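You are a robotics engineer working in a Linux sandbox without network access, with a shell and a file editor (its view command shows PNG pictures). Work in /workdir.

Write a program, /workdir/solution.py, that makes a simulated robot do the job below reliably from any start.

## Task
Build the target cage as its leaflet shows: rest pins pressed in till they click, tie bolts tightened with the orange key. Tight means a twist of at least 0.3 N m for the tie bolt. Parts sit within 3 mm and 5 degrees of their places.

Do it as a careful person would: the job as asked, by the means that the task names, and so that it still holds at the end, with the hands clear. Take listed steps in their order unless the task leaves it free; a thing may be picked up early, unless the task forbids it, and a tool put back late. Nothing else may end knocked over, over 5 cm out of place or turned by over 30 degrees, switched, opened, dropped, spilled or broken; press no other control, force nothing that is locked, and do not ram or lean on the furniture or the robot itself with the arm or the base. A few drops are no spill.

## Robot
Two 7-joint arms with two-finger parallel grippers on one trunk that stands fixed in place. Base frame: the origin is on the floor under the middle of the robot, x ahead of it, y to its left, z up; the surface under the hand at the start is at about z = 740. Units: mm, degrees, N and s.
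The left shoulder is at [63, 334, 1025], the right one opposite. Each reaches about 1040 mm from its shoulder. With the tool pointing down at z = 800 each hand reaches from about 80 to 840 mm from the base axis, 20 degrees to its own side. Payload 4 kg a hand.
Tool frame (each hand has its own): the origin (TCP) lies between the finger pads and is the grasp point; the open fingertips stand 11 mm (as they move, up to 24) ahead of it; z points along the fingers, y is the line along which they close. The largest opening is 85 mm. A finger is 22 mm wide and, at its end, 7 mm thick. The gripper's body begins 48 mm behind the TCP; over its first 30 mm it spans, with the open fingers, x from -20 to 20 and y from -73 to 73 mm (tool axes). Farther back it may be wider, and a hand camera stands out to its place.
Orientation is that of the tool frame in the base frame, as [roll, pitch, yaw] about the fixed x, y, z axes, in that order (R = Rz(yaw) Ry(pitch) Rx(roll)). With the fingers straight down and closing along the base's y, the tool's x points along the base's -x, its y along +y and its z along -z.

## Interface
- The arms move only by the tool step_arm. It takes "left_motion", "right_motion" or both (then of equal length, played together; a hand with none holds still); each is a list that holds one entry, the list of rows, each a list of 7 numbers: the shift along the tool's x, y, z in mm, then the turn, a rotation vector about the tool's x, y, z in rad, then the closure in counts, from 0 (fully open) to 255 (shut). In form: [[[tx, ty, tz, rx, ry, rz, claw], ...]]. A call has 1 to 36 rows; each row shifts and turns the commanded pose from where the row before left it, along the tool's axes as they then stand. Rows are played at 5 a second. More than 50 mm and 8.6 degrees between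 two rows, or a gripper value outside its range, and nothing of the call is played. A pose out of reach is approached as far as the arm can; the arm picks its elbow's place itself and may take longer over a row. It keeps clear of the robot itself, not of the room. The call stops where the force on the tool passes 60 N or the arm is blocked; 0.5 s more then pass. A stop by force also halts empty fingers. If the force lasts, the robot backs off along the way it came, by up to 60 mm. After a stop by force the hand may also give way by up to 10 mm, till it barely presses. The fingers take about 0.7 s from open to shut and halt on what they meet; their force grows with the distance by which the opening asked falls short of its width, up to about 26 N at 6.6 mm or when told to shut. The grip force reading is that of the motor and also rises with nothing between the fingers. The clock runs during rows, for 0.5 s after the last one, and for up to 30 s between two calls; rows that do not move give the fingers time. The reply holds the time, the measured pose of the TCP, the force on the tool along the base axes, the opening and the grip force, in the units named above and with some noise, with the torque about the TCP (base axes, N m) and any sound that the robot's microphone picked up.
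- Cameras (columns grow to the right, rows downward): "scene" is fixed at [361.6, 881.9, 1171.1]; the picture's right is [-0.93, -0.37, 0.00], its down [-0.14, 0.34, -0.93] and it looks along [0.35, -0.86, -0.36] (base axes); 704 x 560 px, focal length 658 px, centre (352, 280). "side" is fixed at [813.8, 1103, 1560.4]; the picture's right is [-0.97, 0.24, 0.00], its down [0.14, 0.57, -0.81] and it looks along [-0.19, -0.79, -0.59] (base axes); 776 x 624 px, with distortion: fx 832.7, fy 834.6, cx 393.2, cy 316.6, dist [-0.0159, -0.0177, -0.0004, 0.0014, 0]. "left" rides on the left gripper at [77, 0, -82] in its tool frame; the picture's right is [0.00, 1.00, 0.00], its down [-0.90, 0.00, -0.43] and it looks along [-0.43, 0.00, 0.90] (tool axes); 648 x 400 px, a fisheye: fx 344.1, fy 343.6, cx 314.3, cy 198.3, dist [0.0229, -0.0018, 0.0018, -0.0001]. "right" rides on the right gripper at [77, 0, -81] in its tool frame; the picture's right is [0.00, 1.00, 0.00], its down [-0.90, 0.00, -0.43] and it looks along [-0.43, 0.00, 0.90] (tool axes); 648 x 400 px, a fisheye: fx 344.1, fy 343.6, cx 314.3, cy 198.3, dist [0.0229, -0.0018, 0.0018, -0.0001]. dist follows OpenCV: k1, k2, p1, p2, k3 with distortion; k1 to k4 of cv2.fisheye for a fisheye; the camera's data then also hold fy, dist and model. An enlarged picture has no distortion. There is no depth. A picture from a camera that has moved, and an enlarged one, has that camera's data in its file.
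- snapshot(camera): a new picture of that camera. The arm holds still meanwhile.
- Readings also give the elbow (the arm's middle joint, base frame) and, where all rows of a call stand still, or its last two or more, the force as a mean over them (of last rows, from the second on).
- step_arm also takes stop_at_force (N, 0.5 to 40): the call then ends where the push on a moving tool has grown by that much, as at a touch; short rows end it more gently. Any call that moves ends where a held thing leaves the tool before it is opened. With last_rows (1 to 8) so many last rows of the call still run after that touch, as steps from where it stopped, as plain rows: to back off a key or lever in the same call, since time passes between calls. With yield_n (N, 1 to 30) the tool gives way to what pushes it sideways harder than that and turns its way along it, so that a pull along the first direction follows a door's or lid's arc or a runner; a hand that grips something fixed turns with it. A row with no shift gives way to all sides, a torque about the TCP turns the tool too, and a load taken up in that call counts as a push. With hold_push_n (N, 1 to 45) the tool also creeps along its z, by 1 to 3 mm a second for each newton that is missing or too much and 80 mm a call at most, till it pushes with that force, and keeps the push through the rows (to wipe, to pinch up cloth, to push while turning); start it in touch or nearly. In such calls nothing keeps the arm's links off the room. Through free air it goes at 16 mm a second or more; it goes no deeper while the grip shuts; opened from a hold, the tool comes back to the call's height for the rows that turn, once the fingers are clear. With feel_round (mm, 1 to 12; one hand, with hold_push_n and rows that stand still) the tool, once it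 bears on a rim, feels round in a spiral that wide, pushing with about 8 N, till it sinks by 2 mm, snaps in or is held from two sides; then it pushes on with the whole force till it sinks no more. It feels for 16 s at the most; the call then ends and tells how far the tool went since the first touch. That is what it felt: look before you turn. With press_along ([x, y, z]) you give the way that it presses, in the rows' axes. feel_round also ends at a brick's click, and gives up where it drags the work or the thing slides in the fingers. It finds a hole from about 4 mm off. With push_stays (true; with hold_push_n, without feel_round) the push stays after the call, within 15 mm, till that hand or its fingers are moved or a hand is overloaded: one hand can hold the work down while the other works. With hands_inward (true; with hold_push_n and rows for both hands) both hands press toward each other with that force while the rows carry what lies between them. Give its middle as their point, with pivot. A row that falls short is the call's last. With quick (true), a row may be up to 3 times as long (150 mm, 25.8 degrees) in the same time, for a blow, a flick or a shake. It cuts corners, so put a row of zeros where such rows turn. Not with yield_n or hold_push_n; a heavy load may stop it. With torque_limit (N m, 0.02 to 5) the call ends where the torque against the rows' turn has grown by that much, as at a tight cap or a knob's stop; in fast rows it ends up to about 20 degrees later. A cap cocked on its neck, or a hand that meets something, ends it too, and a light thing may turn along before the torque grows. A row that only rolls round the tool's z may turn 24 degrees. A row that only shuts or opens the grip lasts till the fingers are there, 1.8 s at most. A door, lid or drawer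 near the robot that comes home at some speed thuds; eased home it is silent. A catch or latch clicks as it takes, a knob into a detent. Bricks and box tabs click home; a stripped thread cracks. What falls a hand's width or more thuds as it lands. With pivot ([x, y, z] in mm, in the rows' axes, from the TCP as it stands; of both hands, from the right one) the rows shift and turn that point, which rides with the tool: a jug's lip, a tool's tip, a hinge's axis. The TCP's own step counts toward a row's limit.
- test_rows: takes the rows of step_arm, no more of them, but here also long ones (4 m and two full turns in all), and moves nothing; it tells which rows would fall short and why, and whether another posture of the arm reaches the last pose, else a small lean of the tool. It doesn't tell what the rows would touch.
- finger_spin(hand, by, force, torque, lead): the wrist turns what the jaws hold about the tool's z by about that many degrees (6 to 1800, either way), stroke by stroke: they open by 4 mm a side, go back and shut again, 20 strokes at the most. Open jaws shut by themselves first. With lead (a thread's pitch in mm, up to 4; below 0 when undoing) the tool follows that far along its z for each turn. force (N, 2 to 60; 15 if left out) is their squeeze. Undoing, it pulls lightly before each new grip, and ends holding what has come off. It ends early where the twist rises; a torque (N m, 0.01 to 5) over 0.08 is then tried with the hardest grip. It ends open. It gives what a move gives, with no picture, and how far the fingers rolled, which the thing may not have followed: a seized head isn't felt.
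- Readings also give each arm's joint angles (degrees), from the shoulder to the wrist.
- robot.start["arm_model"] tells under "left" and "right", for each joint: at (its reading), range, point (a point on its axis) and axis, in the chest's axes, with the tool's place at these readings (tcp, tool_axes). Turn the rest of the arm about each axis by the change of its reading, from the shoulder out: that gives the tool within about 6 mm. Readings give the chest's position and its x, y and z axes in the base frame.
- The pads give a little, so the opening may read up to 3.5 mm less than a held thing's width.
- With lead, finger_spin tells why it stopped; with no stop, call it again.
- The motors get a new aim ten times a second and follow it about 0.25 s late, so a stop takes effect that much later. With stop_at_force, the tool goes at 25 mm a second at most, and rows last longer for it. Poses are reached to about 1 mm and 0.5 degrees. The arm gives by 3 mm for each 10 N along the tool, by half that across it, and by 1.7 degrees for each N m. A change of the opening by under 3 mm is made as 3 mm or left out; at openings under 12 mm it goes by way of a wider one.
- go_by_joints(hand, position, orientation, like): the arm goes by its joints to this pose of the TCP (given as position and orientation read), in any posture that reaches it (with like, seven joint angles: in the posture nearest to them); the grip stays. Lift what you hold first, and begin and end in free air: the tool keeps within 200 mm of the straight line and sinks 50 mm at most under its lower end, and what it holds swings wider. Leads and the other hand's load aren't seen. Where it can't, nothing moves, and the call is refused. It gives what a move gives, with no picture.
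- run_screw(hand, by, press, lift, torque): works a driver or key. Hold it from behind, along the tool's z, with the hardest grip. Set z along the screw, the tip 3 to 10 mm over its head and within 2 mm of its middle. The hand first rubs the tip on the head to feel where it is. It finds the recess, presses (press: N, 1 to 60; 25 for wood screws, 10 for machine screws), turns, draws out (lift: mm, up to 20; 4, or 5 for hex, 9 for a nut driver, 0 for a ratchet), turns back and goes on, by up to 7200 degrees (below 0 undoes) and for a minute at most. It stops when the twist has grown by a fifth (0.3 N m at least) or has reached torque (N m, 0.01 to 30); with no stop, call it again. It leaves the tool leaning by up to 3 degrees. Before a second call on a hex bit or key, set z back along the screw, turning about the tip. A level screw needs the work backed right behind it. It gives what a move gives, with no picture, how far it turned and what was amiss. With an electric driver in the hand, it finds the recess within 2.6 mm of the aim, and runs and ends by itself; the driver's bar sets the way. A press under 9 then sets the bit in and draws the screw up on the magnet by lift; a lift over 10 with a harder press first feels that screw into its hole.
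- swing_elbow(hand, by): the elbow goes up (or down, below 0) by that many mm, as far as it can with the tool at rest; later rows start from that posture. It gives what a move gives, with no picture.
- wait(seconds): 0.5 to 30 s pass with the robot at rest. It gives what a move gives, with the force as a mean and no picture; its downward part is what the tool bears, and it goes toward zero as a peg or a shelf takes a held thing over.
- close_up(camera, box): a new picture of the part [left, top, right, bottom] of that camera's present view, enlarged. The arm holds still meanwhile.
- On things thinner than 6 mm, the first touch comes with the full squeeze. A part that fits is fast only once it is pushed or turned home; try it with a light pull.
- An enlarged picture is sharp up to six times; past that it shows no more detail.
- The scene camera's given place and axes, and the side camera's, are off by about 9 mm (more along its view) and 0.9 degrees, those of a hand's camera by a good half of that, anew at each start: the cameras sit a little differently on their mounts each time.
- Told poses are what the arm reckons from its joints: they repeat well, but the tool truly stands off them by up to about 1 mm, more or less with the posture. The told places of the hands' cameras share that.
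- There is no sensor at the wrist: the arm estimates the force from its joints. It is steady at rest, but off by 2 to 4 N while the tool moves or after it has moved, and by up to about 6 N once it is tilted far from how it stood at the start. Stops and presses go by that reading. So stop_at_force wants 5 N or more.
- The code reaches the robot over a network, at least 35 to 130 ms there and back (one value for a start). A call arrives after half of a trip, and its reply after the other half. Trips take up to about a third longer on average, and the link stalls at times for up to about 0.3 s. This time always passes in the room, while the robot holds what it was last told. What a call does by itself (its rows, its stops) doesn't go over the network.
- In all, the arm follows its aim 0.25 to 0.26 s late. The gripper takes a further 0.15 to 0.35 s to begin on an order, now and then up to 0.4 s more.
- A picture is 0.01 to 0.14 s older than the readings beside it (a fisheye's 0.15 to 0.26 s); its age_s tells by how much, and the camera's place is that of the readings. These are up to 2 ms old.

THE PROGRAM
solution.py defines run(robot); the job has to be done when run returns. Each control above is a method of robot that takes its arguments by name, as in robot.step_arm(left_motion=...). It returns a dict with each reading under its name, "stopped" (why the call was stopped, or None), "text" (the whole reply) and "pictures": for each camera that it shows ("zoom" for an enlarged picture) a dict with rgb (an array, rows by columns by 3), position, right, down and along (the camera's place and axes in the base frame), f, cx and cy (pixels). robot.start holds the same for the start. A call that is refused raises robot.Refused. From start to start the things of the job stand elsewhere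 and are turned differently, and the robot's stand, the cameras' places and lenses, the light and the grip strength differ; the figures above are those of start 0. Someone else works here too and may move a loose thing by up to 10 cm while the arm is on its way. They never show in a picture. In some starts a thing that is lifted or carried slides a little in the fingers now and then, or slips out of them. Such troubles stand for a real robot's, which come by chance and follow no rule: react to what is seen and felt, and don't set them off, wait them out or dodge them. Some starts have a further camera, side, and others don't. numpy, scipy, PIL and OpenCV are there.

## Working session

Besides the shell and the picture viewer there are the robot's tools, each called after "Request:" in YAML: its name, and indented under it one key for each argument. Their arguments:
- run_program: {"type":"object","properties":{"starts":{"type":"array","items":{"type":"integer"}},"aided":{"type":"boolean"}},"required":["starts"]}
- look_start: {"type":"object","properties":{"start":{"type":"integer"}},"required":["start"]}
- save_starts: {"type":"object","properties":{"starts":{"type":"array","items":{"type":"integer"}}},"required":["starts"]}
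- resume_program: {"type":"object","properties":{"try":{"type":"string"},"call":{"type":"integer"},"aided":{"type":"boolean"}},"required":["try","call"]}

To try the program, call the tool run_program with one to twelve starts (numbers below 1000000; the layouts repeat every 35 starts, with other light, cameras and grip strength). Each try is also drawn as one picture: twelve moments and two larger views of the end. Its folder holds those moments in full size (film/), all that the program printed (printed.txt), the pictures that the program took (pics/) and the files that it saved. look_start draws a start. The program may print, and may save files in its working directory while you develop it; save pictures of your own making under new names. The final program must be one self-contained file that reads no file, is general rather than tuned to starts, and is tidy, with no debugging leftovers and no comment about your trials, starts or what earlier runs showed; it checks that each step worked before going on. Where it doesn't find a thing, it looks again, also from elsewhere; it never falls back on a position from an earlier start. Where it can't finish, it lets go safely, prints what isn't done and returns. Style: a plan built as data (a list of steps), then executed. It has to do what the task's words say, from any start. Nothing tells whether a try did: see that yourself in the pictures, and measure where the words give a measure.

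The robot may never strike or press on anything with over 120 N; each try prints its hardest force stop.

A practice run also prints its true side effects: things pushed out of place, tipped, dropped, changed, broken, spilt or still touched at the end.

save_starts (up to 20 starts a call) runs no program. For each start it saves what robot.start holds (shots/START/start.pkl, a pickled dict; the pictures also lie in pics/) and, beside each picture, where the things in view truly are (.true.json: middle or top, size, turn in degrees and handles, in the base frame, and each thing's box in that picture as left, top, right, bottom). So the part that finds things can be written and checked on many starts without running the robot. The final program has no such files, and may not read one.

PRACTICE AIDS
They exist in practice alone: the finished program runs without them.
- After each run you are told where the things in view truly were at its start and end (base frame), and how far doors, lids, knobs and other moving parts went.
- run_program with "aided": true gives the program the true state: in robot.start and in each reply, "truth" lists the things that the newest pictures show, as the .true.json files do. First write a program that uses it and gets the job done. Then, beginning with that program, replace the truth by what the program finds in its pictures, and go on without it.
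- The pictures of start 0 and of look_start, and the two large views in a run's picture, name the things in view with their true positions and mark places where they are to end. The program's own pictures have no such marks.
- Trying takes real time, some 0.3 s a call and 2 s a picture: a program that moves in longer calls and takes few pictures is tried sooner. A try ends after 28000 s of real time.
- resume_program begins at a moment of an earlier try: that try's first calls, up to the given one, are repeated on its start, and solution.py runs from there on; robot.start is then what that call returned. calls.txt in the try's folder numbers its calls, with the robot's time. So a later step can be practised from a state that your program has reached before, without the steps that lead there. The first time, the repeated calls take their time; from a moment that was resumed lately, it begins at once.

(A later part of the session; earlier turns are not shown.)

```bash
cd /workdir && wc -l src/*.py && cat src/j_handling.py
```

```text
   123 src/a_geometry.py
   249 src/b_shapes.py
   334 src/c_vision.py
   202 src/d_arms.py
   245 src/e_bench.py
    80 src/f_routes.py
   213 src/g_search.py
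   173 src/h_moves.py
   217 src/i_looking.py
   332 src/j_handling.py
   146 src/k_building.py
   220 src/l_tightening.py
    50 src/m_plan.py
     2 src/z_debug.py
  2586 total


# ---------------------------------------------------------------- taking and putting

SIGHT_HEIGHT = 14.0
FEELERS = [np.zeros(3), np.zeros(3), *(1.2 * level(np.array([0, 180, 90, 270]))), *(2.2 * level(np.array([45, 225, 135, 315])))]
HOME_WITHIN = 2.5
HEADS_AND_STEMS = {BOLT: (bolt_shape(shank=None), shank_shape()), KEY: (key_shape(shaft=None), shaft_shape())}


def around(kind, T, margin=8.0):
    """Points that a picture has to take in to show the thing."""
    return np.vstack([carry(T, kind.shape.hull[::3]) + margin * np.array(way) for way in itertools.product((1, -1), repeat=3)])


def hover_over(kind, T, tool):
    """The tool lifted clear of the part, which it then sees between its fingers."""
    top, tips = carry(T, kind.shape.hull)[:, 2].max(), carry(tool, hand_shape(30).hull)[:, 2].min()
    return raised(tool, np.clip(top + 14 - tips, 32, 70))


def close_fit(bench, thing, T, view):
    """The fit, to one view from close by, of a part that rests about at T; it may be turned a little, or lean."""
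    kind, screens = thing.kind, bench.screens([thing])
    prior = spread(3, 0.5 if kind is PIN else 1.0, 2, 8)
    fit = max((fit_shape(kind.shape, T, [view], prior, reach, screens) for reach in (3.0, 7.0)), key=Fit.weight)
    if fit.merit > 0.82:
        return fit
    T = shifted(T, fit.pose[:3, 3] - T[:3, 3])
    middle, sight = pose(carry(T, kind.signs[0][1].hull.mean(0))), unit(T[:3, 3] - view.eye)
    spins = turns("z", (0,) if kind.is_round and off_plumb(T) < 10 else (-7, 7, -14, 14))
    guesses = [middle @ spin @ inverse(middle) @ T for spin in spins] + [T @ double for double in kind.doubles if kind is POST]
    fit = max([fit, *(fit_shape(kind.shape, guess, [view], prior, 3.0, screens) for guess in guesses)], key=Fit.weight)
    if fit.merit > 0.78:
        return fit
    guesses = tipped(kind, fit.pose, (-4, 4, -12, 12, -25, 25)) + [shifted(fit.pose, sight * far) for far in (-8, -4, 4, 8)]
    other = max((fit_shape(kind.shape, guess, [view], spread(4, 4, 6, 10), 3.0, screens) for guess in guesses), key=Fit.weight)
    sunk = bench.table - lowest(kind, other.pose)
    other = fit_shape(kind.shape, shifted(other.pose, sight * sunk / sight[2] * (sunk > -5)), [view], prior, 2.0, screens)
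    return other if other.merit > fit.merit + 0.05 and other.count > fit.count else fit


def fit_hanging(kind, T, tool, view):
    """The fit of a bolt or the key that hangs by its head and may have sunk or swung; the tip tells how far it has swung."""
    head_shape, stem_shape = HEADS_AND_STEMS[kind]

    def fit_head(T, reach):
        return fit_shape(head_shape, T, [view], spread(0.6 if kind is BOLT else 2.0, 1.0, 0.1, 0.1), reach)

    def fit_stem(T, swing):
        T = twisted(T, np.r_[0, 0, 0, np.radians(swing) * tool[:3, 1]])
        return fit_shape(stem_shape, T, [view], known_to((0.05,) * 3, (1, 0.5, 0.3), tool[:3, :3]), 2.0)

    head = max((fit_head(raised(T, -sunk), 2.0) for sunk in ((0, 4, 8) if kind is KEY else (0,))), key=Fit.weight)
    stems = [fit_stem(head.pose, swing) for swing in np.arange(-12, 12.1, 0.8)]
    stem = max(stems, key=lambda fit: (fit.support + fit.mark_support) * (fit.count > 14) - angle_between(fit.pose[:3, 2], T[:3, 2]) / 40)
    if DEBUG: DEBUG("tip", head.merit, head.count, stem.support, stem.mark_support, stem.count)
    if stem.support > 0.75 and stem.mark_support > 0.65 and stem.count > 14:
        for _ in range(6 if kind is KEY else 0):
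            head = fit_head(stem.pose, 1.5)
            stem = fit_stem(head.pose, 0)
        head.pose, head.support = stem.pose, max(head.support, stem.support)
    return head


def side_step(bench, arm, sight):
    """A shift from the sight by which the tip of a hanging bolt comes to be seen against a plain ground."""
    eye, tip = (sight @ arm.mount)[:3, 3], carry(sight @ arm.held, (0, 0, -BOLT_LENGTH))
    rim = tip + 9 * level(np.arange(0.0, 360, 60))
    ground = eye + (rim - eye) * (bench.table + 1 - eye[2]) / (rim - eye)[:, 2:]

    def cost(step):
        clutter = sum(hidden(*body, eye + step, ground + step, 0).mean() for body in bench.screens([arm.load, bench.the(PLATE)]))
        return 3 * clutter + arm.strain(shifted(sight, step)[None])[0] + np.linalg.norm(step) / 40

    return min((length * level(angle) for length in (0, 28, 38) for angle in np.arange(0.0, 360, 30)), key=cost)


def differ(A, B, mm, degrees):
    return distance(A, B) > mm or np.degrees(np.linalg.norm(twist_between(A, B)[3:])) > degrees


class Handler(Lookout):
    """Takes parts and puts them in places, with a look before each and a look after."""

    def __init__(self, robot):
        super().__init__(robot)
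        self.focus, self.bad_takes = None, []

    def go(self, arm, goal, opening=None):
        if not self.travel(arm, goal, opening):
            raise Trouble(f"the {arm.name} arm can't get there")

    def is_bad(self, move):
        """Whether much the same take has gone wrong before."""
        return any(arm is move.arm and not differ(move.take, T, 12, 14) for arm, T in self.bad_takes)

    def can_do(self, move):
        """Whether the arm can follow the whole move from where it is."""
        arm, kind, goal, width = move.arm, move.thing.kind, pose_of(move.place), move.hold.grip.width
        if self.is_bad(move):
            return False
        hover, relief = hover_over(kind, move.thing.pose, move.take), self.relief([move.thing])
        sight = raised(move.put, entry_depth(relief, kind, goal) + SIGHT_HEIGHT)
        points = np.vstack([hand_points(width), carry(inverse(move.put) @ goal, kind.shape.skin(7.0))])
        onward = route(arm, move.take, sight, relief, points, self.bench.table + LOWEST_TRAVEL)
        return bool(onward and self.can_reach(arm, hover, move.opening, [move.take, *onward[1], move.put]))

    def study(self, arm, points, holder, without):
        """Pictures of the points and of the holder, whose pose is brought up to date; gives them and that pose as seen."""
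        views = [arm.look(points)]
        if arm.load:
            self.fit_load(arm, views[0])
        if holder is None:
            return views, np.eye(4)
        views.append(arm.look(carry(holder.pose, holder.kind.shape.hull)))
        shown = [thing for thing in self.bench.family(holder) if thing is not without and thing.kind is not PIN]
        shape = assembly(holder.kind, [(thing.kind, thing.local) for thing in shown if thing is not holder])
        fit = fit_shape(shape, holder.pose, views, spread(3, 0.7, 0.25, 2), 4.0, self.bench.screens(shown))
        if DEBUG: DEBUG("holder", holder.kind.name, fit.merit, fit.count, fit.shown, fit.pose[:3, 3] - holder.pose[:3, 3], yaw_of(fit.pose), lean(fit.pose), shape, fit.pose)
        if fit.merit > 0.55:
            holder.pose = upright((*fit.pose[:2, 3], holder.pose[2, 3]), yaw_of(fit.pose))
            return views, fit.pose
        if fit.shown > 60:
            raise Trouble(f"the {holder.kind.name} is not where it was")
        return views, holder.pose

    def fit_load(self, arm, view):
        """Finds how the thing sits in the fingers; it may have slid or swung between the pads."""
        thing, tool = arm.load, view.screens[0][1]
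        pivot = pose((0, 0, finger_tip(arm.opening) - 8))

        def best(held, swings, slides, sides, reach):
            prior = known_to((reach / 2, 1.0, reach / 2), (0.7, reach, 0.7), tool[:3, :3])
            guesses = [tool @ pose(shift) @ pivot @ turn("y", swing) @ inverse(pivot) @ held
                       for swing, *shift in itertools.product(swings, slides[:3], sides, slides)]
            return max((fit_shape(thing.kind.shape, guess, [view], prior, reach) for guess in guesses), key=Fit.weight)

        if arm.has_bolt_by_head:
            fit = fit_hanging_bolt(tool @ arm.held, tool, view)
        else:
            fit = best(arm.held, [0], [0], (0, -1, 1), 1.6 if thing.kind is PIN else 2.5)
        side = (inverse(tool) @ fit.pose - arm.held)[1, 3]
        for doubtful, swings, slides in (({PIN: 0.6, BOLT: 0.0}.get(thing.kind, 0.82), (0, -6, 6), (0, -4, 4)),
                                         (0.6, range(-60, 61, 10), (0, -8, 8, -16, 16))):
            if fit.merit < doubtful:
                other = best(arm.held, swings, slides, [side], 4.0)
                fit = other if other.merit > 0.68 and other.weight() > 1.3 * fit.weight() else fit
        if thing.kind is POST and fit.merit < 0.7:
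            others = [best(arm.held @ spin, [0], [0], [side], 2.5) for spin in turns("z", (-30, -15, 15, 30))]
            fit = max([fit, *(other for other in others if other.merit > 0.7)], key=Fit.weight)
        if DEBUG: DEBUG("load", thing.kind.name, fit.merit, fit.count, twist_between(arm.held, inverse(tool) @ fit.pose) * (1, 1, 1, 57.3, 57.3, 57.3), thing.kind.shape, fit.pose)
        if fit.merit > 0.55:
            arm.held = inverse(tool) @ fit.pose
        thing.pose = tool @ arm.held

    def grasp(self, move):
        """Shuts the fingers on the thing. False if a close look shows that it lies otherwise than the move supposed."""
        arm, thing, hold = move.arm, move.thing, move.hold
        kind, width, self.focus = thing.kind, hold.grip.width, thing.pose[:3, 3]
        self.go(arm, hover_over(kind, thing.pose, move.take), move.opening)
        fit = close_fit(self.bench, thing, thing.pose, arm.look(around(kind, thing.pose)))
        if DEBUG: DEBUG("take", kind.name, arm.name, hold.tilt, fit.merit, fit.count, twist_between(thing.pose, fit.pose) * (1, 1, 1, 57.3, 57.3, 57.3), kind.shape, fit.pose)
        if fit.merit < 0.6:
            self.bench.things.remove(thing)
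            raise Trouble(f"the {kind.name} is not where it was")
        thing.pose = standing(fit.pose)
        take = hold.tool(kind, thing.pose)
        if take is None or differ(take, move.take, 6, 14) or \
                room_cost(self.relief([thing]), take, width, move.opening - width - 3) == np.inf:
            return False
        self.bad_takes.append((arm, take))
        arm.glide(between(arm.aim, raised(take, arm.aim[2, 3] - take[2, 3])))
        if not arm.creep(take, TOUCH + 1, 4.0) and arm.tool[2, 3] > take[2, 3] + 1:
            if DEBUG: DEBUG("early", arm.reading["stopped"], arm.force, arm.tool[:3, 3] - take[:3, 3])
            arm.rise(4)
            arm.creep(take, TOUCH + 4, 3.0)
        if arm.tool[2, 3] > take[2, 3] + 3:
            raise Trouble(f"something is in the way of the fingers at the {kind.name}")
        arm.grip(SHUT)
        if DEBUG: DEBUG("grip", arm.opening, arm.tool[:3, 3] - take[:3, 3])
        if not -3.6 < arm.opening - width < 2.0:
            raise Trouble(f"the fingers did not get the {kind.name}")
        self.bad_takes.pop()
        arm.load, arm.held = thing, hold.held(thing.pose, arm.tool)
        return True

    def take(self, move):
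        if not self.grasp(move):
            return False
        arm, thing = move.arm, move.thing
        depth = entry_depth(self.relief([thing]), thing.kind, thing.pose)
        thing.local, thing.holder, thing.seated = thing.pose, None, False
        if not arm.creep(raised(arm.tool, depth + 5), 20, 5.0):
            raise Trouble(f"the {thing.kind.name} does not come away: {arm.reading['stopped']}")
        return True

    def can_put(self, arm, place, relief):
        tool = raised(pose_of(place) @ inverse(arm.held), 2.5)
        return np.isfinite(posture_costs(arm, tool[None], 30)[0] + room_cost(relief, tool, arm.opening, RELEASE_PLAY))

    def hover_with(self, arm, places):
        """Brings what the arm holds over the first of the places that it can; gives that place, its depth and the side step."""
        relief = self.relief([arm.load])
        for place in itertools.islice((place for place in places if self.can_put(arm, place, relief)), 8):
            entry = entry_depth(relief, arm.load.kind, pose_of(place))
            sight = raised(pose_of(place) @ inverse(arm.held), entry + SIGHT_HEIGHT)
            step = side_step(self.bench, arm, sight) if arm.has_bolt_by_head and place[0] else np.zeros(3)
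            if not differ(sight, arm.aim, 45 if step.any() else 20, 12):
                arm.glide(between(arm.aim, shifted(sight, step), 15, 3))
            elif not self.travel(arm, shifted(sight, step)):
                continue
            return place, entry, step
        raise Trouble(f"the {arm.load.kind.name} can't be brought to its place as it sits in the fingers")

    def put(self, arm, places):
        """Sets what the arm holds down in one of the places, the first if it can, and lets go; it feels round about if need be."""
        thing, feelers = arm.load, list(FEELERS)
        for _ in range(len(FEELERS) + 4):
            (holder, local), entry, step = self.hover_with(arm, places)
            self.focus = arm.tool[:3, 3]
            _, seen = self.study(arm, around(thing.kind, arm.tool @ arm.held), holder, thing)
            tool = seen @ local @ inverse(arm.held)
            sight = raised(tool, entry + SIGHT_HEIGHT)
            if differ(shifted(sight, step), arm.tool, 8, 2.5) or not self.can_put(arm, (holder, local), self.relief([thing])):
                continue
            if step.any():
                arm.play(between(arm.aim, sight, 15, 3))
            tool = shifted(tool, carry(turn("z", tool_angles(tool)[0]), feelers.pop(0)))
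            if self.lower(arm, tool, entry, thing.kind is PIN and holder is self.bench.the(PLATE)):
                thing.holder, thing.local = holder, local
                self.let_go(arm)
                return self.inspect(arm, thing, local)
            arm.creep(raised(tool, entry + SIGHT_HEIGHT), 20, 5.0)
            if not feelers or holder is None:
                break
        raise Trouble(f"the {thing.kind.name} does not go into its place")

    def lower(self, arm, tool, entry, clicks):
        """Lowers what the arm holds to this tool pose; False if it meets something on the way, or nothing there."""
        arm.heard = ""
        arm.glide(between(arm.aim, raised(tool, entry + 3), 8))
        arm.creep(raised(tool, -3), TOUCH, 2.0 if entry < 30 else 3.0)
        height = arm.tool[2, 3] - tool[2, 3]
        if DEBUG: first = height
        if -4 < height < min(entry - 2.5, 9) and (clicks or height > 1.5):
            arm.push(tool[2, 3] - np.arange(2, 27 if clicks else 7, 4))
            height = arm.tool[2, 3] - tool[2, 3]
        if DEBUG: DEBUG("lower", entry, first, height, arm.tool[:2, 3] - tool[:2, 3], arm.force, arm.heard)
        if not arm.holds():
            raise Trouble(f"the {arm.load.kind.name} has left the fingers")
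        return "snap" in arm.heard if clicks else -4 < height < SPIGOT / 2

    def let_go(self, arm):
        thing, arm.load = arm.load, None
        arm.play([raised(arm.aim, max(0.0, arm.tool[2, 3] - arm.aim[2, 3]))])
        arm.grip(arm.opening + RELEASE_PLAY + 0.5)
        arm.glide(between(arm.aim, hover_over(thing.kind, thing.pose, arm.aim), 15))

    def inspect(self, arm, thing, local):
        """Looks whether the thing is home at this pose in its holder; if it is not, it counts as loose."""
        kind, holder = thing.kind, thing.holder
        views, seen = self.study(arm, around(kind, thing.pose), holder, thing)
        in_cage = holder is self.bench.the(PLATE)
        if in_cage:
            prior, screens = spread(1.2, 0.7 if kind is PIN else 2.0, 3, 8), self.bench.screens([thing])
            home, high = (fit_shape(kind.shape, raised(seen @ local, z), views[:1], prior, 3.5, screens) for z in (0, SPIGOT))
            fit = high if high.merit > home.merit + 0.05 and kind is not BOLT else home
        else:
            fit = close_fit(self.bench, thing, seen @ local, views[0])
        error = twist_between(seen @ local, fit.pose)
        if DEBUG: DEBUG("inspect", kind.name, fit.merit, fit.count, error * (1, 1, 1, 57.3, 57.3, 57.3), kind.shape, fit.pose)
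        clicked = in_cage and kind is PIN and "snap" in arm.heard
        if fit.merit < (0.35 if clicked else 0.55):
            self.bench.things.remove(thing)
            raise Trouble(f"the {kind.name} is not where it was put")
        thing.local = inverse(seen) @ fit.pose
        spin = turn("z", -np.degrees(error[5]) * np.sign(local[2, 2]) * kind.is_round)
        if clicked or (in_cage and not differ(thing.local @ spin, local, HOME_WITHIN, 4.5)):
            thing.local, thing.seated = local, True
        elif holder is None or in_cage or differ(thing.local @ spin, local, 8, 20):
            thing.local, thing.holder = standing(thing.pose), None

    def carry_out(self, move, places):
        if self.take(move):
            move.thing.stops += move.place[0] is not self.bench.the(PLATE) and move.thing.kind is not KEY
            self.put(move.arm, [move.place, *places])

    def aside(self, thing):
        """Where the thing can wait: lists of places, the better list first."""
        return [places for places in (free_holes(self.bench, thing.kind), free_spots(self.bench, thing)) if places]

    def free_hand(self, arm):
        """After a trouble: lays aside what the arm still holds, and lifts the hand clear."""
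        thing = arm.load
        if thing and not arm.holds():
            self.focus, arm.load = arm.tool[:3, 3], None
            self.bench.things.remove(thing)
        for places in self.aside(thing) if arm.load else ():
            thing.pose = arm.tool @ arm.held
            with contextlib.suppress(Trouble):
                return self.put(arm, places)
            if not arm.holds():
                return self.free_hand(arm)
        if arm.load:
            self.set_down(arm)
        if arm.asked_opening == SHUT:
            arm.grip(min(max(arm.opening, 20) + TAKE_PLAY, WIDE_OPEN))
        arm.rise(40)

    def withdraw(self):
        """Leaves both hands empty and clear of the bench."""
        for arm in self.arms if self.home is not None else ():
            with contextlib.suppress(Trouble):
                if arm.asked_opening == SHUT:
                    self.free_hand(arm)
                self.park(arm)

    def set_down(self, arm):
        """The last resort: lowers what the arm holds onto a free spot in whatever way it hangs, and lets go."""
        thing = arm.load
        thing.pose = arm.tool @ arm.held
        for place in free_spots(self.bench, thing)[::2]:
            T = shifted(thing.pose, pose_of(place)[:3, 3] - middle_of(thing.kind, thing.pose))
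            tool = raised(T @ inverse(arm.held), entry_depth(self.relief([thing]), thing.kind, T))
            with contextlib.suppress(Trouble):
                if self.travel(arm, raised(tool, 20)):
                    break
        arm.creep(raised(arm.aim, self.bench.table - arm.aim[2, 3]), TOUCH, 3.0)
        self.focus, thing.pose = arm.tool[:3, 3], arm.tool @ arm.held
        self.let_go(arm)
        self.bench.things.remove(thing)
```

```bash
cd /workdir && cat src/a_geometry.py src/b_shapes.py src/d_arms.py
```

```text
"""Builds the target cage: rest pins, two storeys of posts and bars, tie bolts.

All lengths are mm and all angles degrees, unless a name says otherwise. Poses are 4 x 4 matrices in the base frame.
"""
import contextlib
import functools
import heapq
import itertools
from dataclasses import dataclass, field

import cv2
import numpy as np
from scipy.optimize import linear_sum_assignment
from scipy.spatial import ConvexHull
from scipy.spatial.transform import Rotation

UP = np.array([0.0, 0.0, 1.0])


class Trouble(Exception):
    """A step did not work out."""


# ---------------------------------------------------------------- geometry

def unit(v):
    v = np.asarray(v, float)
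    return v / np.maximum(np.linalg.norm(v, axis=-1, keepdims=True), 1e-12)


def wrap(angle, period=360.0):
    return (angle + period / 2) % period - period / 2


def azimuth(v):
    v = np.asarray(v)
    return np.degrees(np.arctan2(v[..., 1], v[..., 0]))


def level(angle):
    """The level unit vector with this azimuth."""
    a = np.radians(angle)
    return np.stack([np.cos(a), np.sin(a), np.zeros_like(a)], -1)


def pose(position=(0, 0, 0), axes=None):
    T = np.eye(4)
    T[:3, 3] = position
    if axes is not None:
        T[:3, :3] = axes
    return T


def turn(axis, angle):
    return pose(axes=Rotation.from_euler(axis, angle, degrees=True).as_matrix())


def upright(position, yaw=0.0):
    return pose(position) @ turn("z", yaw)


def inverse(T):
    return pose(-T[:3, :3].T @ T[:3, 3], T[:3, :3].T)


def carry(T, points):
    return np.asarray(points, float) @ T[:3, :3].T + T[:3, 3]


def shifted(T, by):
    return pose(by) @ T


def raised(T, by):
    return shifted(T, UP * by)


def twisted(T, twist):
    """T shifted by twist[:3] and turned about its own origin by the rotation vector twist[3:] (base axes, rad)."""
    return pose(T[:3, 3] + twist[:3], Rotation.from_rotvec(twist[3:]).as_matrix() @ T[:3, :3])


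def twist_between(A, B):
    return np.r_[B[:3, 3] - A[:3, 3], Rotation.from_matrix(B[:3, :3] @ A[:3, :3].T).as_rotvec()]


def distance(A, B):
    return float(np.linalg.norm(A[:3, 3] - B[:3, 3]))


def angle_between(a, b):
    return np.degrees(np.arccos(np.clip(np.sum(unit(a) * unit(b), -1), -1, 1)))


def lean(T):
    return float(angle_between(T[:3, 2], UP))


def off_plumb(T):
    return min(lean(T), 180 - lean(T))


def yaw_of(T):
    return float(azimuth(T[:3, 0]))


def aligned(T, direction):
    """T turned the shortest way about its origin so that its z points along direction."""
    axis = np.cross(T[:3, 2], unit(direction))
    return twisted(T, np.r_[0, 0, 0, unit(axis) * np.radians(angle_between(T[:3, 2], direction))])


def tool_pose(position, heading, tilt=0.0, roll=0.0):
    """Fingers down with the camera toward heading; tilt leans the wrist away from the camera's side."""
    axes = Rotation.from_euler("ZYX", [heading, -tilt, roll], degrees=True).as_matrix() * [1, -1, -1]
    return pose(position, axes)


def tool_angles(T):
    heading, pitch, roll = Rotation.from_matrix(T[:3, :3] * [1, -1, -1]).as_euler("ZYX", degrees=True)
    return np.array([heading, -pitch, roll])


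# ---------------------------------------------------------------- shapes of the things

GREY, WARM = 0, 1
DARK, LIGHT, EITHER = 1, -1, 0


def circle(radius, sides=24):
    return radius * level(np.arange(sides) * 360.0 / sides)[:, :2]


def rectangle(half_x, half_y, corner=0.0):
    if not corner:
        return np.array([(half_x, half_y), (-half_x, half_y), (-half_x, -half_y), (half_x, -half_y)], float)
    centres = rectangle(half_x - corner, half_y - corner)
    return np.vstack([c + corner * level(90.0 * k + np.linspace(0, 90, 4))[:, :2] for k, c in enumerate(centres)])


class Shape:
    """Convex solids (they hide things and stand in the way) and the edges that a picture may show of them.

    An edge has a channel (GREY or WARM) and a tone: whether the thing is DARK or LIGHT in it beside what surrounds it.
    It is known by points at the given spacing, and the true edge may lie off them by the given play.
    It is of no use where the line of sight runs along it to within end_on degrees.
    """

    def __init__(self, spacing=1.5, play=0.35, end_on=14.0):
        self.spacing, self.play, self.end_on = spacing, play, end_on
        self.solids, self.rings, self.rows = [], [], []

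    def edge(self, a, b, face_1, face_2, outward, channel, tone, outline_only, group):
        count = max(1, round(np.linalg.norm(b - a) / self.spacing))
        for s in (np.arange(count) + 0.5) / count:
            self.rows.append(np.r_[a + s * (b - a), unit(b - a), face_1, face_2, outward, channel, tone, outline_only, group])

    def loft(self, sections, tone=None, channel=GREY, rims=(), centre=(0, 0), group=0):
        """A solid through the sections (z, outline); rims lists those whose edge shows even inside the outline."""
        rings = [np.c_[outline + centre, np.full(len(outline), z)] for z, outline in sections]
        self.solids.append(np.unique(np.round(ConvexHull(np.vstack(rings)).equations, 5), axis=0))
        self.rings.append(np.array(rings))
        if tone is None:
            return self
        sides = len(rings[0])
        faces = [np.tile(-UP, (sides, 1))]
        faces += [unit(np.cross(np.roll(a, -1, 0) - a, b - a)) for a, b in zip(rings, rings[1:])]
        faces += [np.tile(UP, (sides, 1))]
        for i, ring in enumerate(rings):
            for k in range(sides):
                a, b = faces[i][k], faces[i + 1][k]
                self.edge(ring[k], ring[(k + 1) % sides], a, b, unit(a + b), channel, tone, i not in rims, group + 1 + i)
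                if i + 1 < len(rings):
                    a, b = faces[i + 1][k - 1], faces[i + 1][k]
                    self.edge(ring[k], rings[i + 1][k], a, b, unit(a + b), channel, tone, True, group)
        return self

    def lathe(self, profile, tone=None, channel=GREY, rims=(), group=0):
        return self.loft([(z, circle(r)) for z, r in profile], tone, channel, rims, group=group)

    def block(self, half_x, half_y, low, high, centre=(0, 0)):
        return self.loft([(low, rectangle(half_x, half_y)), (high, rectangle(half_x, half_y))], centre=centre)

    def mark(self, centre, normal, outline, tone, channel=GREY, group=0):
        """A flat figure on a face: a hole, a dot, a stripe."""
        ring = carry(aligned(pose(centre), normal) if normal[2] > -0.99 else pose(centre) @ turn("x", 180),
                     np.c_[outline, np.zeros(len(outline))])
        for a, b in zip(ring, np.roll(ring, -1, 0)):
            self.edge(a, b, normal, normal, unit(np.cross(b - a, normal)), channel, tone, False, group)
        return self

    def done(self):
        rows = np.array(self.rows).reshape(-1, 19)
        self.point, self.tangent, self.face_1, self.face_2, self.outward = (rows[:, k:k + 3] for k in range(0, 15, 3))
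        self.channel, self.tone, self.outline_only, self.group = rows[:, 15:].T.astype(int)
        self.corners = [rings.reshape(-1, 3) for rings in self.rings]
        self.hull = np.vstack(self.corners)
        self.middles = np.array([corners.mean(0) for corners in self.corners])
        self.radii = np.array([np.linalg.norm(c - middle, axis=1).max() for c, middle in zip(self.corners, self.middles)])
        return self

    def add(self, other, T):
        """Takes in a finished shape at this pose."""
        for planes, rings in zip(other.solids, other.rings):
            self.solids.append(planes @ inverse(T))
            self.rings.append(carry(T, rings))
        vectors = [v @ T[:3, :3].T for v in (other.tangent, other.face_1, other.face_2, other.outward)]
        self.rows.extend(np.column_stack([carry(T, other.point), *vectors, other.channel, other.tone, other.outline_only,
                                          other.group]))
        return self

    @functools.lru_cache(None)
    def skin(self, spacing):
        """Points all over the solids' surfaces, their corners among them."""
        points = []
        for rings in self.rings:
            rings = np.array([np.broadcast_to(rings[0].mean(0), rings[0].shape), *rings,
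                              np.broadcast_to(rings[-1].mean(0), rings[0].shape)])
            for a, b in zip(rings, rings[1:]):
                for ring in np.linspace(a, b, 2 + int(np.linalg.norm(b - a, axis=1).max() / spacing)):
                    for p, q in zip(ring, np.roll(ring, -1, 0)):
                        points.append(np.linspace(p, q, 1 + int(np.linalg.norm(q - p) / spacing), endpoint=False))
        points = np.vstack(points)
        return np.vstack([self.hull, points[np.unique(np.round(points / spacing), axis=0, return_index=True)[1]]])


MARKS = 90
PLATE_THICKNESS, STAND_THICKNESS, RACK_THICKNESS = 14.0, 14.0, 30.0
CORNER_HOLES = [(-80.0, -36.0), (80.0, -36.0), (80.0, 36.0), (-80.0, 36.0)]
PIN_HOLES = [(-34.0, -12.0), (34.0, -12.0), (0.0, 16.0)]
STAND_HOLES = [(x, y) for x in (-87.0, -29.0, 29.0, 87.0) for y in (-29.0, 29.0)]
RACK_PINS = [(-70.0, -44.0), (-70.0, 0.0), (-70.0, 44.0)]
RACK_BOLTS = [(x, y) for x in (80.0, 140.0) for y in (-32.0, 32.0)]
RACK_DEPTH = 26.0
POST_BODY, SPIGOT, BAR_HEIGHT = 45.0, 7.0, 16.0
PIN_BODY, PIN_STEM = 33.0, 10.0
BOLT_HEAD, BOLT_WASHER, BOLT_LENGTH = 8.0, 9.8, 141.0
SHANK = [(-BOLT_LENGTH, 3.2), (0.8 - BOLT_LENGTH, 3.85), (-BOLT_WASHER, 3.85)]
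KEY_LENGTH = 85.7
DOT = 3.15
DRAWING = pose((0, 0, 2)) @ turn("x", 60) @ pose((101, 50.3, 0))
DRAWN_PINS = carry(DRAWING, [(0.62 * x, 0.62 * y, 0) for x, y in PIN_HOLES])


def plate_shape():
    """Origin in the middle of the top face, as with the stand."""
    shape = Shape().loft([(-PLATE_THICKNESS, rectangle(100, 55, 8)), (0, rectangle(100, 55, 8))])
    for hole in CORNER_HOLES:
        shape.mark((*hole, 0), UP, circle(7.5, 32), DARK, group=MARKS)
    for hole in PIN_HOLES:
        shape.mark((*hole, 0), UP, circle(4.42), DARK, group=MARKS)
    return shape.mark((0, -49, 0.1), UP, rectangle(50, 2.95), LIGHT, WARM).done()


def stand_shape():
    shape = Shape(3.0).loft([(-STAND_THICKNESS, rectangle(111, 52, 6)), (0, rectangle(111, 52, 6))])
    for hole in STAND_HOLES:
        shape.mark((*hole, 0), UP, circle(8.0), DARK, group=MARKS)
    return shape.done()


def rack_shape():
    """Origin on the top face, at the key's hole."""
    outline = rectangle(125, 60, 6) + (35, 0)
    shape = Shape(4.0).loft([(-RACK_THICKNESS, outline), (0, outline)], EITHER, rims=(1,))
    for hole, radius in [((0, 0), 4.1), *((h, 4.9) for h in RACK_PINS), *((h, 4.75) for h in RACK_BOLTS)]:
        shape.mark((*hole, 0), UP, circle(radius, 16), DARK, group=MARKS)
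    return shape.done()


def tray_shape():
    """Origin on the table under the middle; known by the edges of its rim."""
    half_x, half_y, height = 141, 121, 30
    shape = Shape(4.0, 1.0).loft([(0, rectangle(half_x, half_y, 12)), (height, rectangle(half_x, half_y, 12))], DARK)
    shape.solids, shape.rings = [], []
    for side in (1, -1):
        shape.block(half_x, 2, 0, height, (0, side * (half_y - 2))).block(2, half_y, 0, height, (side * (half_x - 2), 0))
    return shape.block(half_x, half_y, 0, 2).done()


def leaflet_shape():
    """Origin on the table under the middle of the lower edge, y toward the back; known by its view from above."""
    shape = Shape(3.0).loft([(0, rectangle(212, 80) + (0, 79.5)), (266, rectangle(212, 4) + (0, 157))])
    shape.mark(DRAWING[:3, 3], DRAWING[:3, 2], rectangle(62, 34, 5), DARK)
    shape.mark(DRAWING[:3, 3], DRAWING[:3, 2], rectangle(42, 15), LIGHT)
    for dot in DRAWN_PINS:
        shape.mark(dot, DRAWING[:3, 2], circle(4.7), LIGHT, WARM, MARKS)
    return shape.done()


def post_shape():
    """Origin in the middle, z along the post, x through a corner of the hexagon."""
    shoulder, end = POST_BODY / 2, POST_BODY / 2 + SPIGOT
    shape = Shape().loft([(0.4 - shoulder, circle(12.69, 6)), (shoulder - 0.4, circle(12.69, 6))], DARK)
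    shape.lathe([(shoulder - 0.4, 6.95), (end - 1.2, 6.95), (end, 5.75)], EITHER, rims=(1,), group=10)
    shape.lathe([(-end, 5.75), (1.2 - end, 6.95), (0.4 - shoulder, 6.95)], EITHER, rims=(1,), group=20)
    for k in range(6):
        normal = level(30.0 + 60 * k)
        shape.mark(normal * 11.2 - UP * 10 * (-1) ** k, normal, circle(DOT, 16), LIGHT, group=MARKS)
    for side in (1, -1):
        shape.mark(UP * side * (end - 1.0), UP * side, circle(4.3), DARK, group=MARKS + 1)
    return shape.done()


def bar_shape(half_span, dots):
    """Origin in the middle, x along the bar, z along its holes."""
    outline, half = rectangle(half_span + 13, 12, 3), BAR_HEIGHT / 2
    shape = Shape(2.0).loft([(-half, outline), (half, outline)], DARK)
    for x in dots:
        for normal, depth in ((UP, half + 0.3), (level(90.0), 12.2), (level(-90.0), 12.2)):
            shape.mark((x, 0, 0) + normal * depth, normal, circle(DOT, 16), LIGHT, group=MARKS)
    for x, side in itertools.product((-half_span, half_span), (1, -1)):
        shape.mark((x, 0, side * half), UP * side, circle(7.75), EITHER, group=30)
    return shape.done()


def pin_shape():
    """Origin on top of the red cap."""
    shape = Shape(1.0, 0.6).lathe([(-PIN_BODY, 6.9), (-11, 6.9)], EITHER)
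    shape.lathe([(-11, 7.25), (-3.5, 7.25), (-1, 6.0), (0, 3.5)], LIGHT, WARM, rims=(0,), group=MARKS)
    return shape.lathe([(-PIN_BODY - PIN_STEM, 3.0), (1 - PIN_BODY - PIN_STEM, 4.0), (-PIN_BODY, 4.0)], EITHER, group=10).done()


def bolt_shape(shank=DARK):
    """Origin on top of the head."""
    shape = Shape().lathe(SHANK, shank)
    shape.lathe([(-BOLT_WASHER, 10.45), (-BOLT_HEAD, 10.45)], DARK, group=MARKS)
    shape.lathe([(-BOLT_HEAD, 6.5), (-0.5, 6.5), (0, 6.0)], EITHER, group=20)
    return shape.mark((0, 0, 0), UP, circle(3.65), DARK, group=30).done()


def shank_shape():
    """Of a bolt that is seen from behind its head; the rim of the tip counts as its mark."""
    shape = Shape(0.6, 0.6, end_on=2.0).lathe([(0.8 - BOLT_LENGTH, 4.0), (-BOLT_LENGTH / 2, 3.9)], DARK, group=MARKS - 1)
    return shape.lathe(SHANK[1:]).lathe([(-BOLT_WASHER, 11.0), (0, 11.0)]).done()


def key_shape(shaft=EITHER):
    """Origin in the middle of the handle, x along it."""
    wide, narrow = rectangle(30, 8, 5), rectangle(27, 5, 2)
    shape = Shape().loft([(-10, narrow), (-7, wide), (7, wide), (10, narrow)], LIGHT, WARM, group=MARKS)
    return shape.loft([(-KEY_LENGTH, circle(3.46, 6)), (-10, circle(3.46, 6))], shaft).done()


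def shaft_shape():
    """Of the key as the hand's camera sees it; the rim of the tip counts as its mark."""
    shape = Shape(0.6).loft([(-KEY_LENGTH, circle(3.46, 6)), (12 - KEY_LENGTH, circle(3.46, 6))], EITHER, group=MARKS - 1)
    return shape.block(31, 8, -8, 10).done()


def finger_tip(opening):
    """How far the fingertips stand ahead of the TCP."""
    return np.sqrt(57.15 ** 2 - (opening / 2 - 4.7) ** 2) - 32.7


@functools.lru_cache(None)
def hand_shape(opening, closed=None):
    """The hand up to the wrist, in the tool frame; with closed, all that the fingers sweep between the two openings."""
    inner = opening if closed is None else closed
    y, shut, tip, back = opening / 2, inner / 2, finger_tip(inner), finger_tip(opening)
    shape = Shape()
    for side in (1, -1):
        def strip(half_x, low, high):
            return rectangle(half_x, (high - low) / 2) + (0, side * (high + low) / 2)
        shape.loft([(back - 38, strip(11, shut, y + 7)), (tip, strip(11, shut, y + 7))])
        shape.loft([(back - 38, strip(9, y + 7, y + 14)), (tip - 5, strip(9, y + 7, y + 14))])
        shape.loft([(-66, strip(20, 8, 64 + y / 4)), (back - 43, strip(15, shut - 1, y + 32)),
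                    (back - 35, strip(14, shut, y + 14))])
    shape.loft([(-108, rectangle(36, 62)), (-70, rectangle(21, 66 + y / 5)), (-48, rectangle(20, 20))])
    shape.loft([(-330, circle(47, 12)), (-105, circle(45, 12))])
    shape.block(24, 24, -120, -78, (79, 0)).block(13, 22, -140, -92, (-51, 0)).block(26, 47, -185, -138, (66, 0))
    return shape.done()

# ---------------------------------------------------------------- arms

UPPER_ARM, FOREARM, HAND_LENGTH = 420.8, 314.4, 309.5
WIDE_OPEN, SHUT = 85, 0
TOUCH, PUSH_LIMIT = 7.0, 30.0       # N


def between(start, goal, step=45.0, swing=8.0, start_heading=None, goal_heading=None):
    """Evenly spaced tool poses that lead from start to goal."""
    a, b = tool_angles(start), tool_angles(goal)
    a[0] = a[0] if start_heading is None else start_heading
    b[0] = a[0] + wrap(b[0] - a[0]) if goal_heading is None else goal_heading
    count = max(1, int(np.ceil(max(distance(start, goal) / step, np.linalg.norm(b - a) / swing))))
    return [tool_pose(start[:3, 3] + s * (goal[:3, 3] - start[:3, 3]), *(a + s * (b - a)))
            for s in np.arange(1, count + 1) / count]


class Arm:
    """One arm with its gripper and camera. It keeps track of the commanded pose, from which the rows count."""

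    def __init__(self, robot, name):
        self.robot, self.name, self.reading = robot, name, robot.start
        self.side = 1 if name == "left" else -1
        chest = pose(robot.start["chest position"], np.array(robot.start["chest axes"]).T)
        self.shoulder = carry(chest, (63, 334 * self.side, 0))
        self.rest = tool_pose(carry(chest, (423, 636 * self.side, 55)), 40 * self.side)
        self.offset = np.zeros(3)
        self.aim, self.doubt, self.asked_opening = self.tool, 0.3, WIDE_OPEN
        self.fisheye = View(robot.start["pictures"][name])
        self.mount = inverse(self.tool) @ self.fisheye.pose     # the camera's pose in the tool frame
        self.mounting = spread(6, 6, 0.7, 0.7)                  # how well that is known
        self.heard = ""
        self.load, self.held = None, None       # the thing in the hand, and its pose in the tool frame

    @property
    def tool(self):
        axes = Rotation.from_euler("xyz", self.reading[self.name + "_orientation"], degrees=True).as_matrix()
        return pose(self.reading[self.name + "_position"] + self.offset, axes)

    @property
    def opening(self):
        return self.reading[self.name + "_grip_width"]

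    @property
    def force(self):
        return np.array(self.reading.get(self.name + "_mean force", self.reading[self.name + "_force"]))

    @property
    def twist(self):
        """The torque on the tool about the plumb line, in N m."""
        return self.reading[self.name + "_torque"][2]

    @property
    def is_resting(self):
        return distance(self.aim, self.rest) < 5

    @property
    def is_wound(self):
        """Whether the upper arm or the forearm is rolled far out of its easy posture."""
        joints = self.reading[self.name + "_joint angles"]
        return abs(joints[2]) > 45 or abs(joints[4]) > 75

    @property
    def is_flipped(self):
        """Whether the wrist is bent the other way than in the easy posture."""
        return self.reading[self.name + "_joint angles"][5] < 0

    @property
    def has_bolt_by_head(self):
        return self.load.kind is BOLT and np.linalg.norm(self.held[:3, 3]) < 32 and self.opening > 10

    def holds(self):
        return self.load is not None and self.asked_opening == SHUT and self.opening > 3

    def heading(self, T, present=False):
        """The heading of T, counted so that a turn between two of them stays within the wrist's range."""
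        middle = azimuth(T[:3, 3] - self.shoulder) - present * self.side * self.reading[self.name + "_joint angles"][6]
        return middle + wrap(tool_angles(T)[0] - middle)

    def strain(self, tools):
        """For each tool pose, 0 where the arm is at ease, more near its limits, infinite beyond them."""
        x, z = tools[..., :3, 0], tools[..., :3, 2]
        wrist = tools[..., :3, 3] - HAND_LENGTH * z
        reach, out = np.linalg.norm(wrist - self.shoulder, axis=-1), unit(wrist - self.shoulder)
        left = unit(np.cross(UP, out))
        drop = np.arccos(np.clip((FOREARM ** 2 + reach ** 2 - UPPER_ARM ** 2) / (2 * FOREARM * reach), -1, 1))[..., None]
        forearm = out * np.cos(drop) - np.cross(out, left) * np.sin(drop)
        top, bend = np.cross(forearm, left), angle_between(forearm, z)
        x = x - (forearm + z) * (np.sum(x * forearm, -1) / np.maximum(1 + np.sum(forearm * z, -1), 0.01))[..., None]
        twist = np.degrees(np.arctan2(np.sum(x * left, -1), np.sum(x * top, -1)))
        swivel = wrap(np.degrees(np.arctan2(np.sum(z * left, -1), -np.sum(z * top, -1))), 180) * np.minimum(bend / 30, 1)
        used = np.stack([(reach - 600) / 118, (400 - reach) / 110, (bend - 80) / 33, (np.abs(twist) - 50) / 100,
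                         (np.abs(twist + swivel) - 80) / 82, (300 - np.linalg.norm(wrist[..., :2], axis=-1)) / 80])
        return np.where(used.max(0) > 1, np.inf, np.sum(np.maximum(used, 0) ** 3, 0))

    def rows(self, start, poses):
        claw = 255.0 if self.asked_opening == SHUT else max(0.0, (WIDE_OPEN - self.asked_opening) / 0.334)
        steps = [inverse(a) @ b for a, b in zip([start, *poses], poses)]
        return [[*step[:3, 3], *Rotation.from_matrix(step[:3, :3]).as_rotvec(), claw] for step in steps]

    def can_follow(self, poses):
        keep = np.unique(np.linspace(0, len(poses) - 1, 36).round().astype(int))
        try:
            reply = self.robot.test_rows(**{self.name + "_motion": [self.rows(self.aim, [poses[k] for k in keep])]})
        except self.robot.Refused:
            return False
        return "every row is in reach" in reply["text"]

    def take_reading(self, reply, doubt):
        """After a call that leaves the commanded pose near the measured one."""
        self.reading = reply
        self.aim, self.doubt = self.tool, doubt
        return reply

    def shift_frame(self, by):
        self.offset, self.aim = self.offset + by, shifted(self.aim, by)

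    def play(self, poses, opening=None, **options):
        """Moves through the poses; True if nothing stopped it."""
        self.asked_opening = self.asked_opening if opening is None else opening
        for k in range(0, len(poses), 36):
            start, part = self.aim, poses[k:k + 36]
            self.reading = self.robot.step_arm(**{self.name + "_motion": [self.rows(start, part)]}, **options)
            stop = self.reading["stopped"]
            self.heard += str(self.reading.get("heard") or "")
            if stop and "on the row's line" in stop and "stop_at_force" in options:
                self.aim = min((twisted(a, s * twist_between(a, b)) for a, b in zip([start, *part], part) for s in
                                np.linspace(0, 1, 31)), key=lambda T: distance(T, self.tool))
                self.doubt += 0.1
            elif stop:
                self.take_reading(self.reading, 0.3)
            if stop:
                return False
            self.aim = part[-1]
        return True

    def glide(self, poses, opening=None):
        """Moves through free air, stands still and squares the commanded pose with the measured one."""
        if not self.play([*poses, poses[-1], poses[-1]], opening):
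            return False
        error = twist_between(self.aim, self.tool)
        if np.linalg.norm(error[:3]) > 2.5 or np.linalg.norm(error[3:]) > 0.02:
            self.take_reading(self.reading, 1.0)
            return False
        gain = self.doubt / (self.doubt + 1)
        self.aim, self.doubt = twisted(self.aim, gain * error), gain
        return True

    def creep(self, goal, force, step=2.0):
        """Straight down or up to the goal, till the tool meets this force; it allows for how the tool stands off its aim."""
        goal = twisted(goal, twist_between(self.tool, self.aim) * (1, 1, 0, 1, 1, 1))
        top = raised(goal, self.aim[2, 3] - goal[2, 3])
        return self.play([*between(self.aim, top), *between(top, goal, step)], stop_at_force=force)

    def push(self, heights):
        """Aims at one height after the other, till something snaps home, and eases off; it steers against the arm's give."""
        aim, tool = self.aim, self.tool
        for height in heights:
            goal = twisted(self.aim, -1.5 * twist_between(tool, self.tool) * (1, 1, 0, 1, 1, 1))
            goal[2, 3] = min(goal[2, 3], height)
            went_on = self.play(between(self.aim, goal, 2.5), stop_at_force=PUSH_LIMIT)
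            if DEBUG: DEBUG("push", self.tool[2, 3] - heights[0] - 2, twist_between(tool, self.tool)[[0, 1, 3, 4]] * (1, 1, 57.3, 57.3), self.force, self.heard)
            if not went_on or "snap" in self.heard or self.force[2] > PUSH_LIMIT:
                break
        self.play(between(self.aim, raised(aim, self.tool[2, 3] - aim[2, 3]), 8))

    def rise(self, by, step=30.0):
        return self.glide(between(self.aim, raised(self.aim, by), step))

    def grip(self, opening):
        self.play([self.aim], opening)
        return self.opening

    def look(self, points=None):
        """A picture as the hand stands: enlarged to the points, if there are any and they fit into one."""
        box = None
        if points is not None:
            self.fisheye.pose = self.tool @ self.mount
            pixels = np.clip(self.fisheye.project(points), 0, self.fisheye.size)
            half = max(np.ptp(pixels, axis=0).max() / 2 + 10, 70)
            if half < 270:
                halves = np.minimum(half, self.fisheye.size / 2)
                middle = np.clip((pixels.min(0) + pixels.max(0)) / 2, halves, self.fisheye.size - halves)
                box = [int(k) for k in (*(middle - halves), *(middle + halves))]
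        if box is None:
            picture = self.robot.snapshot(camera=self.name)["pictures"][self.name]
        else:
            picture = self.robot.close_up(camera=self.name, box=box)["pictures"]["zoom"]
        return View(picture, self.tool @ self.mount, [(hand_shape(round(self.opening)), self.tool)])

    def swing_to(self, goal):
        """By the joints, into the easy posture: the elbow up and in line with the hand. False if it finds no way."""
        orientation = Rotation.from_matrix(goal[:3, :3]).as_euler("xyz", degrees=True)
        outward = float(azimuth(goal[:3, 3] - self.shoulder))
        easy = [-self.side * outward, 22, 0, 83, 0, 85, -self.side * wrap(tool_angles(goal)[0] - outward)]
        try:
            self.take_reading(self.robot.go_by_joints(hand=self.name, position=list(goal[:3, 3] - self.offset),
                                                      orientation=list(orientation), like=easy), 1.0)
        except self.robot.Refused:
            return False
        return distance(self.tool, goal) < 5
```

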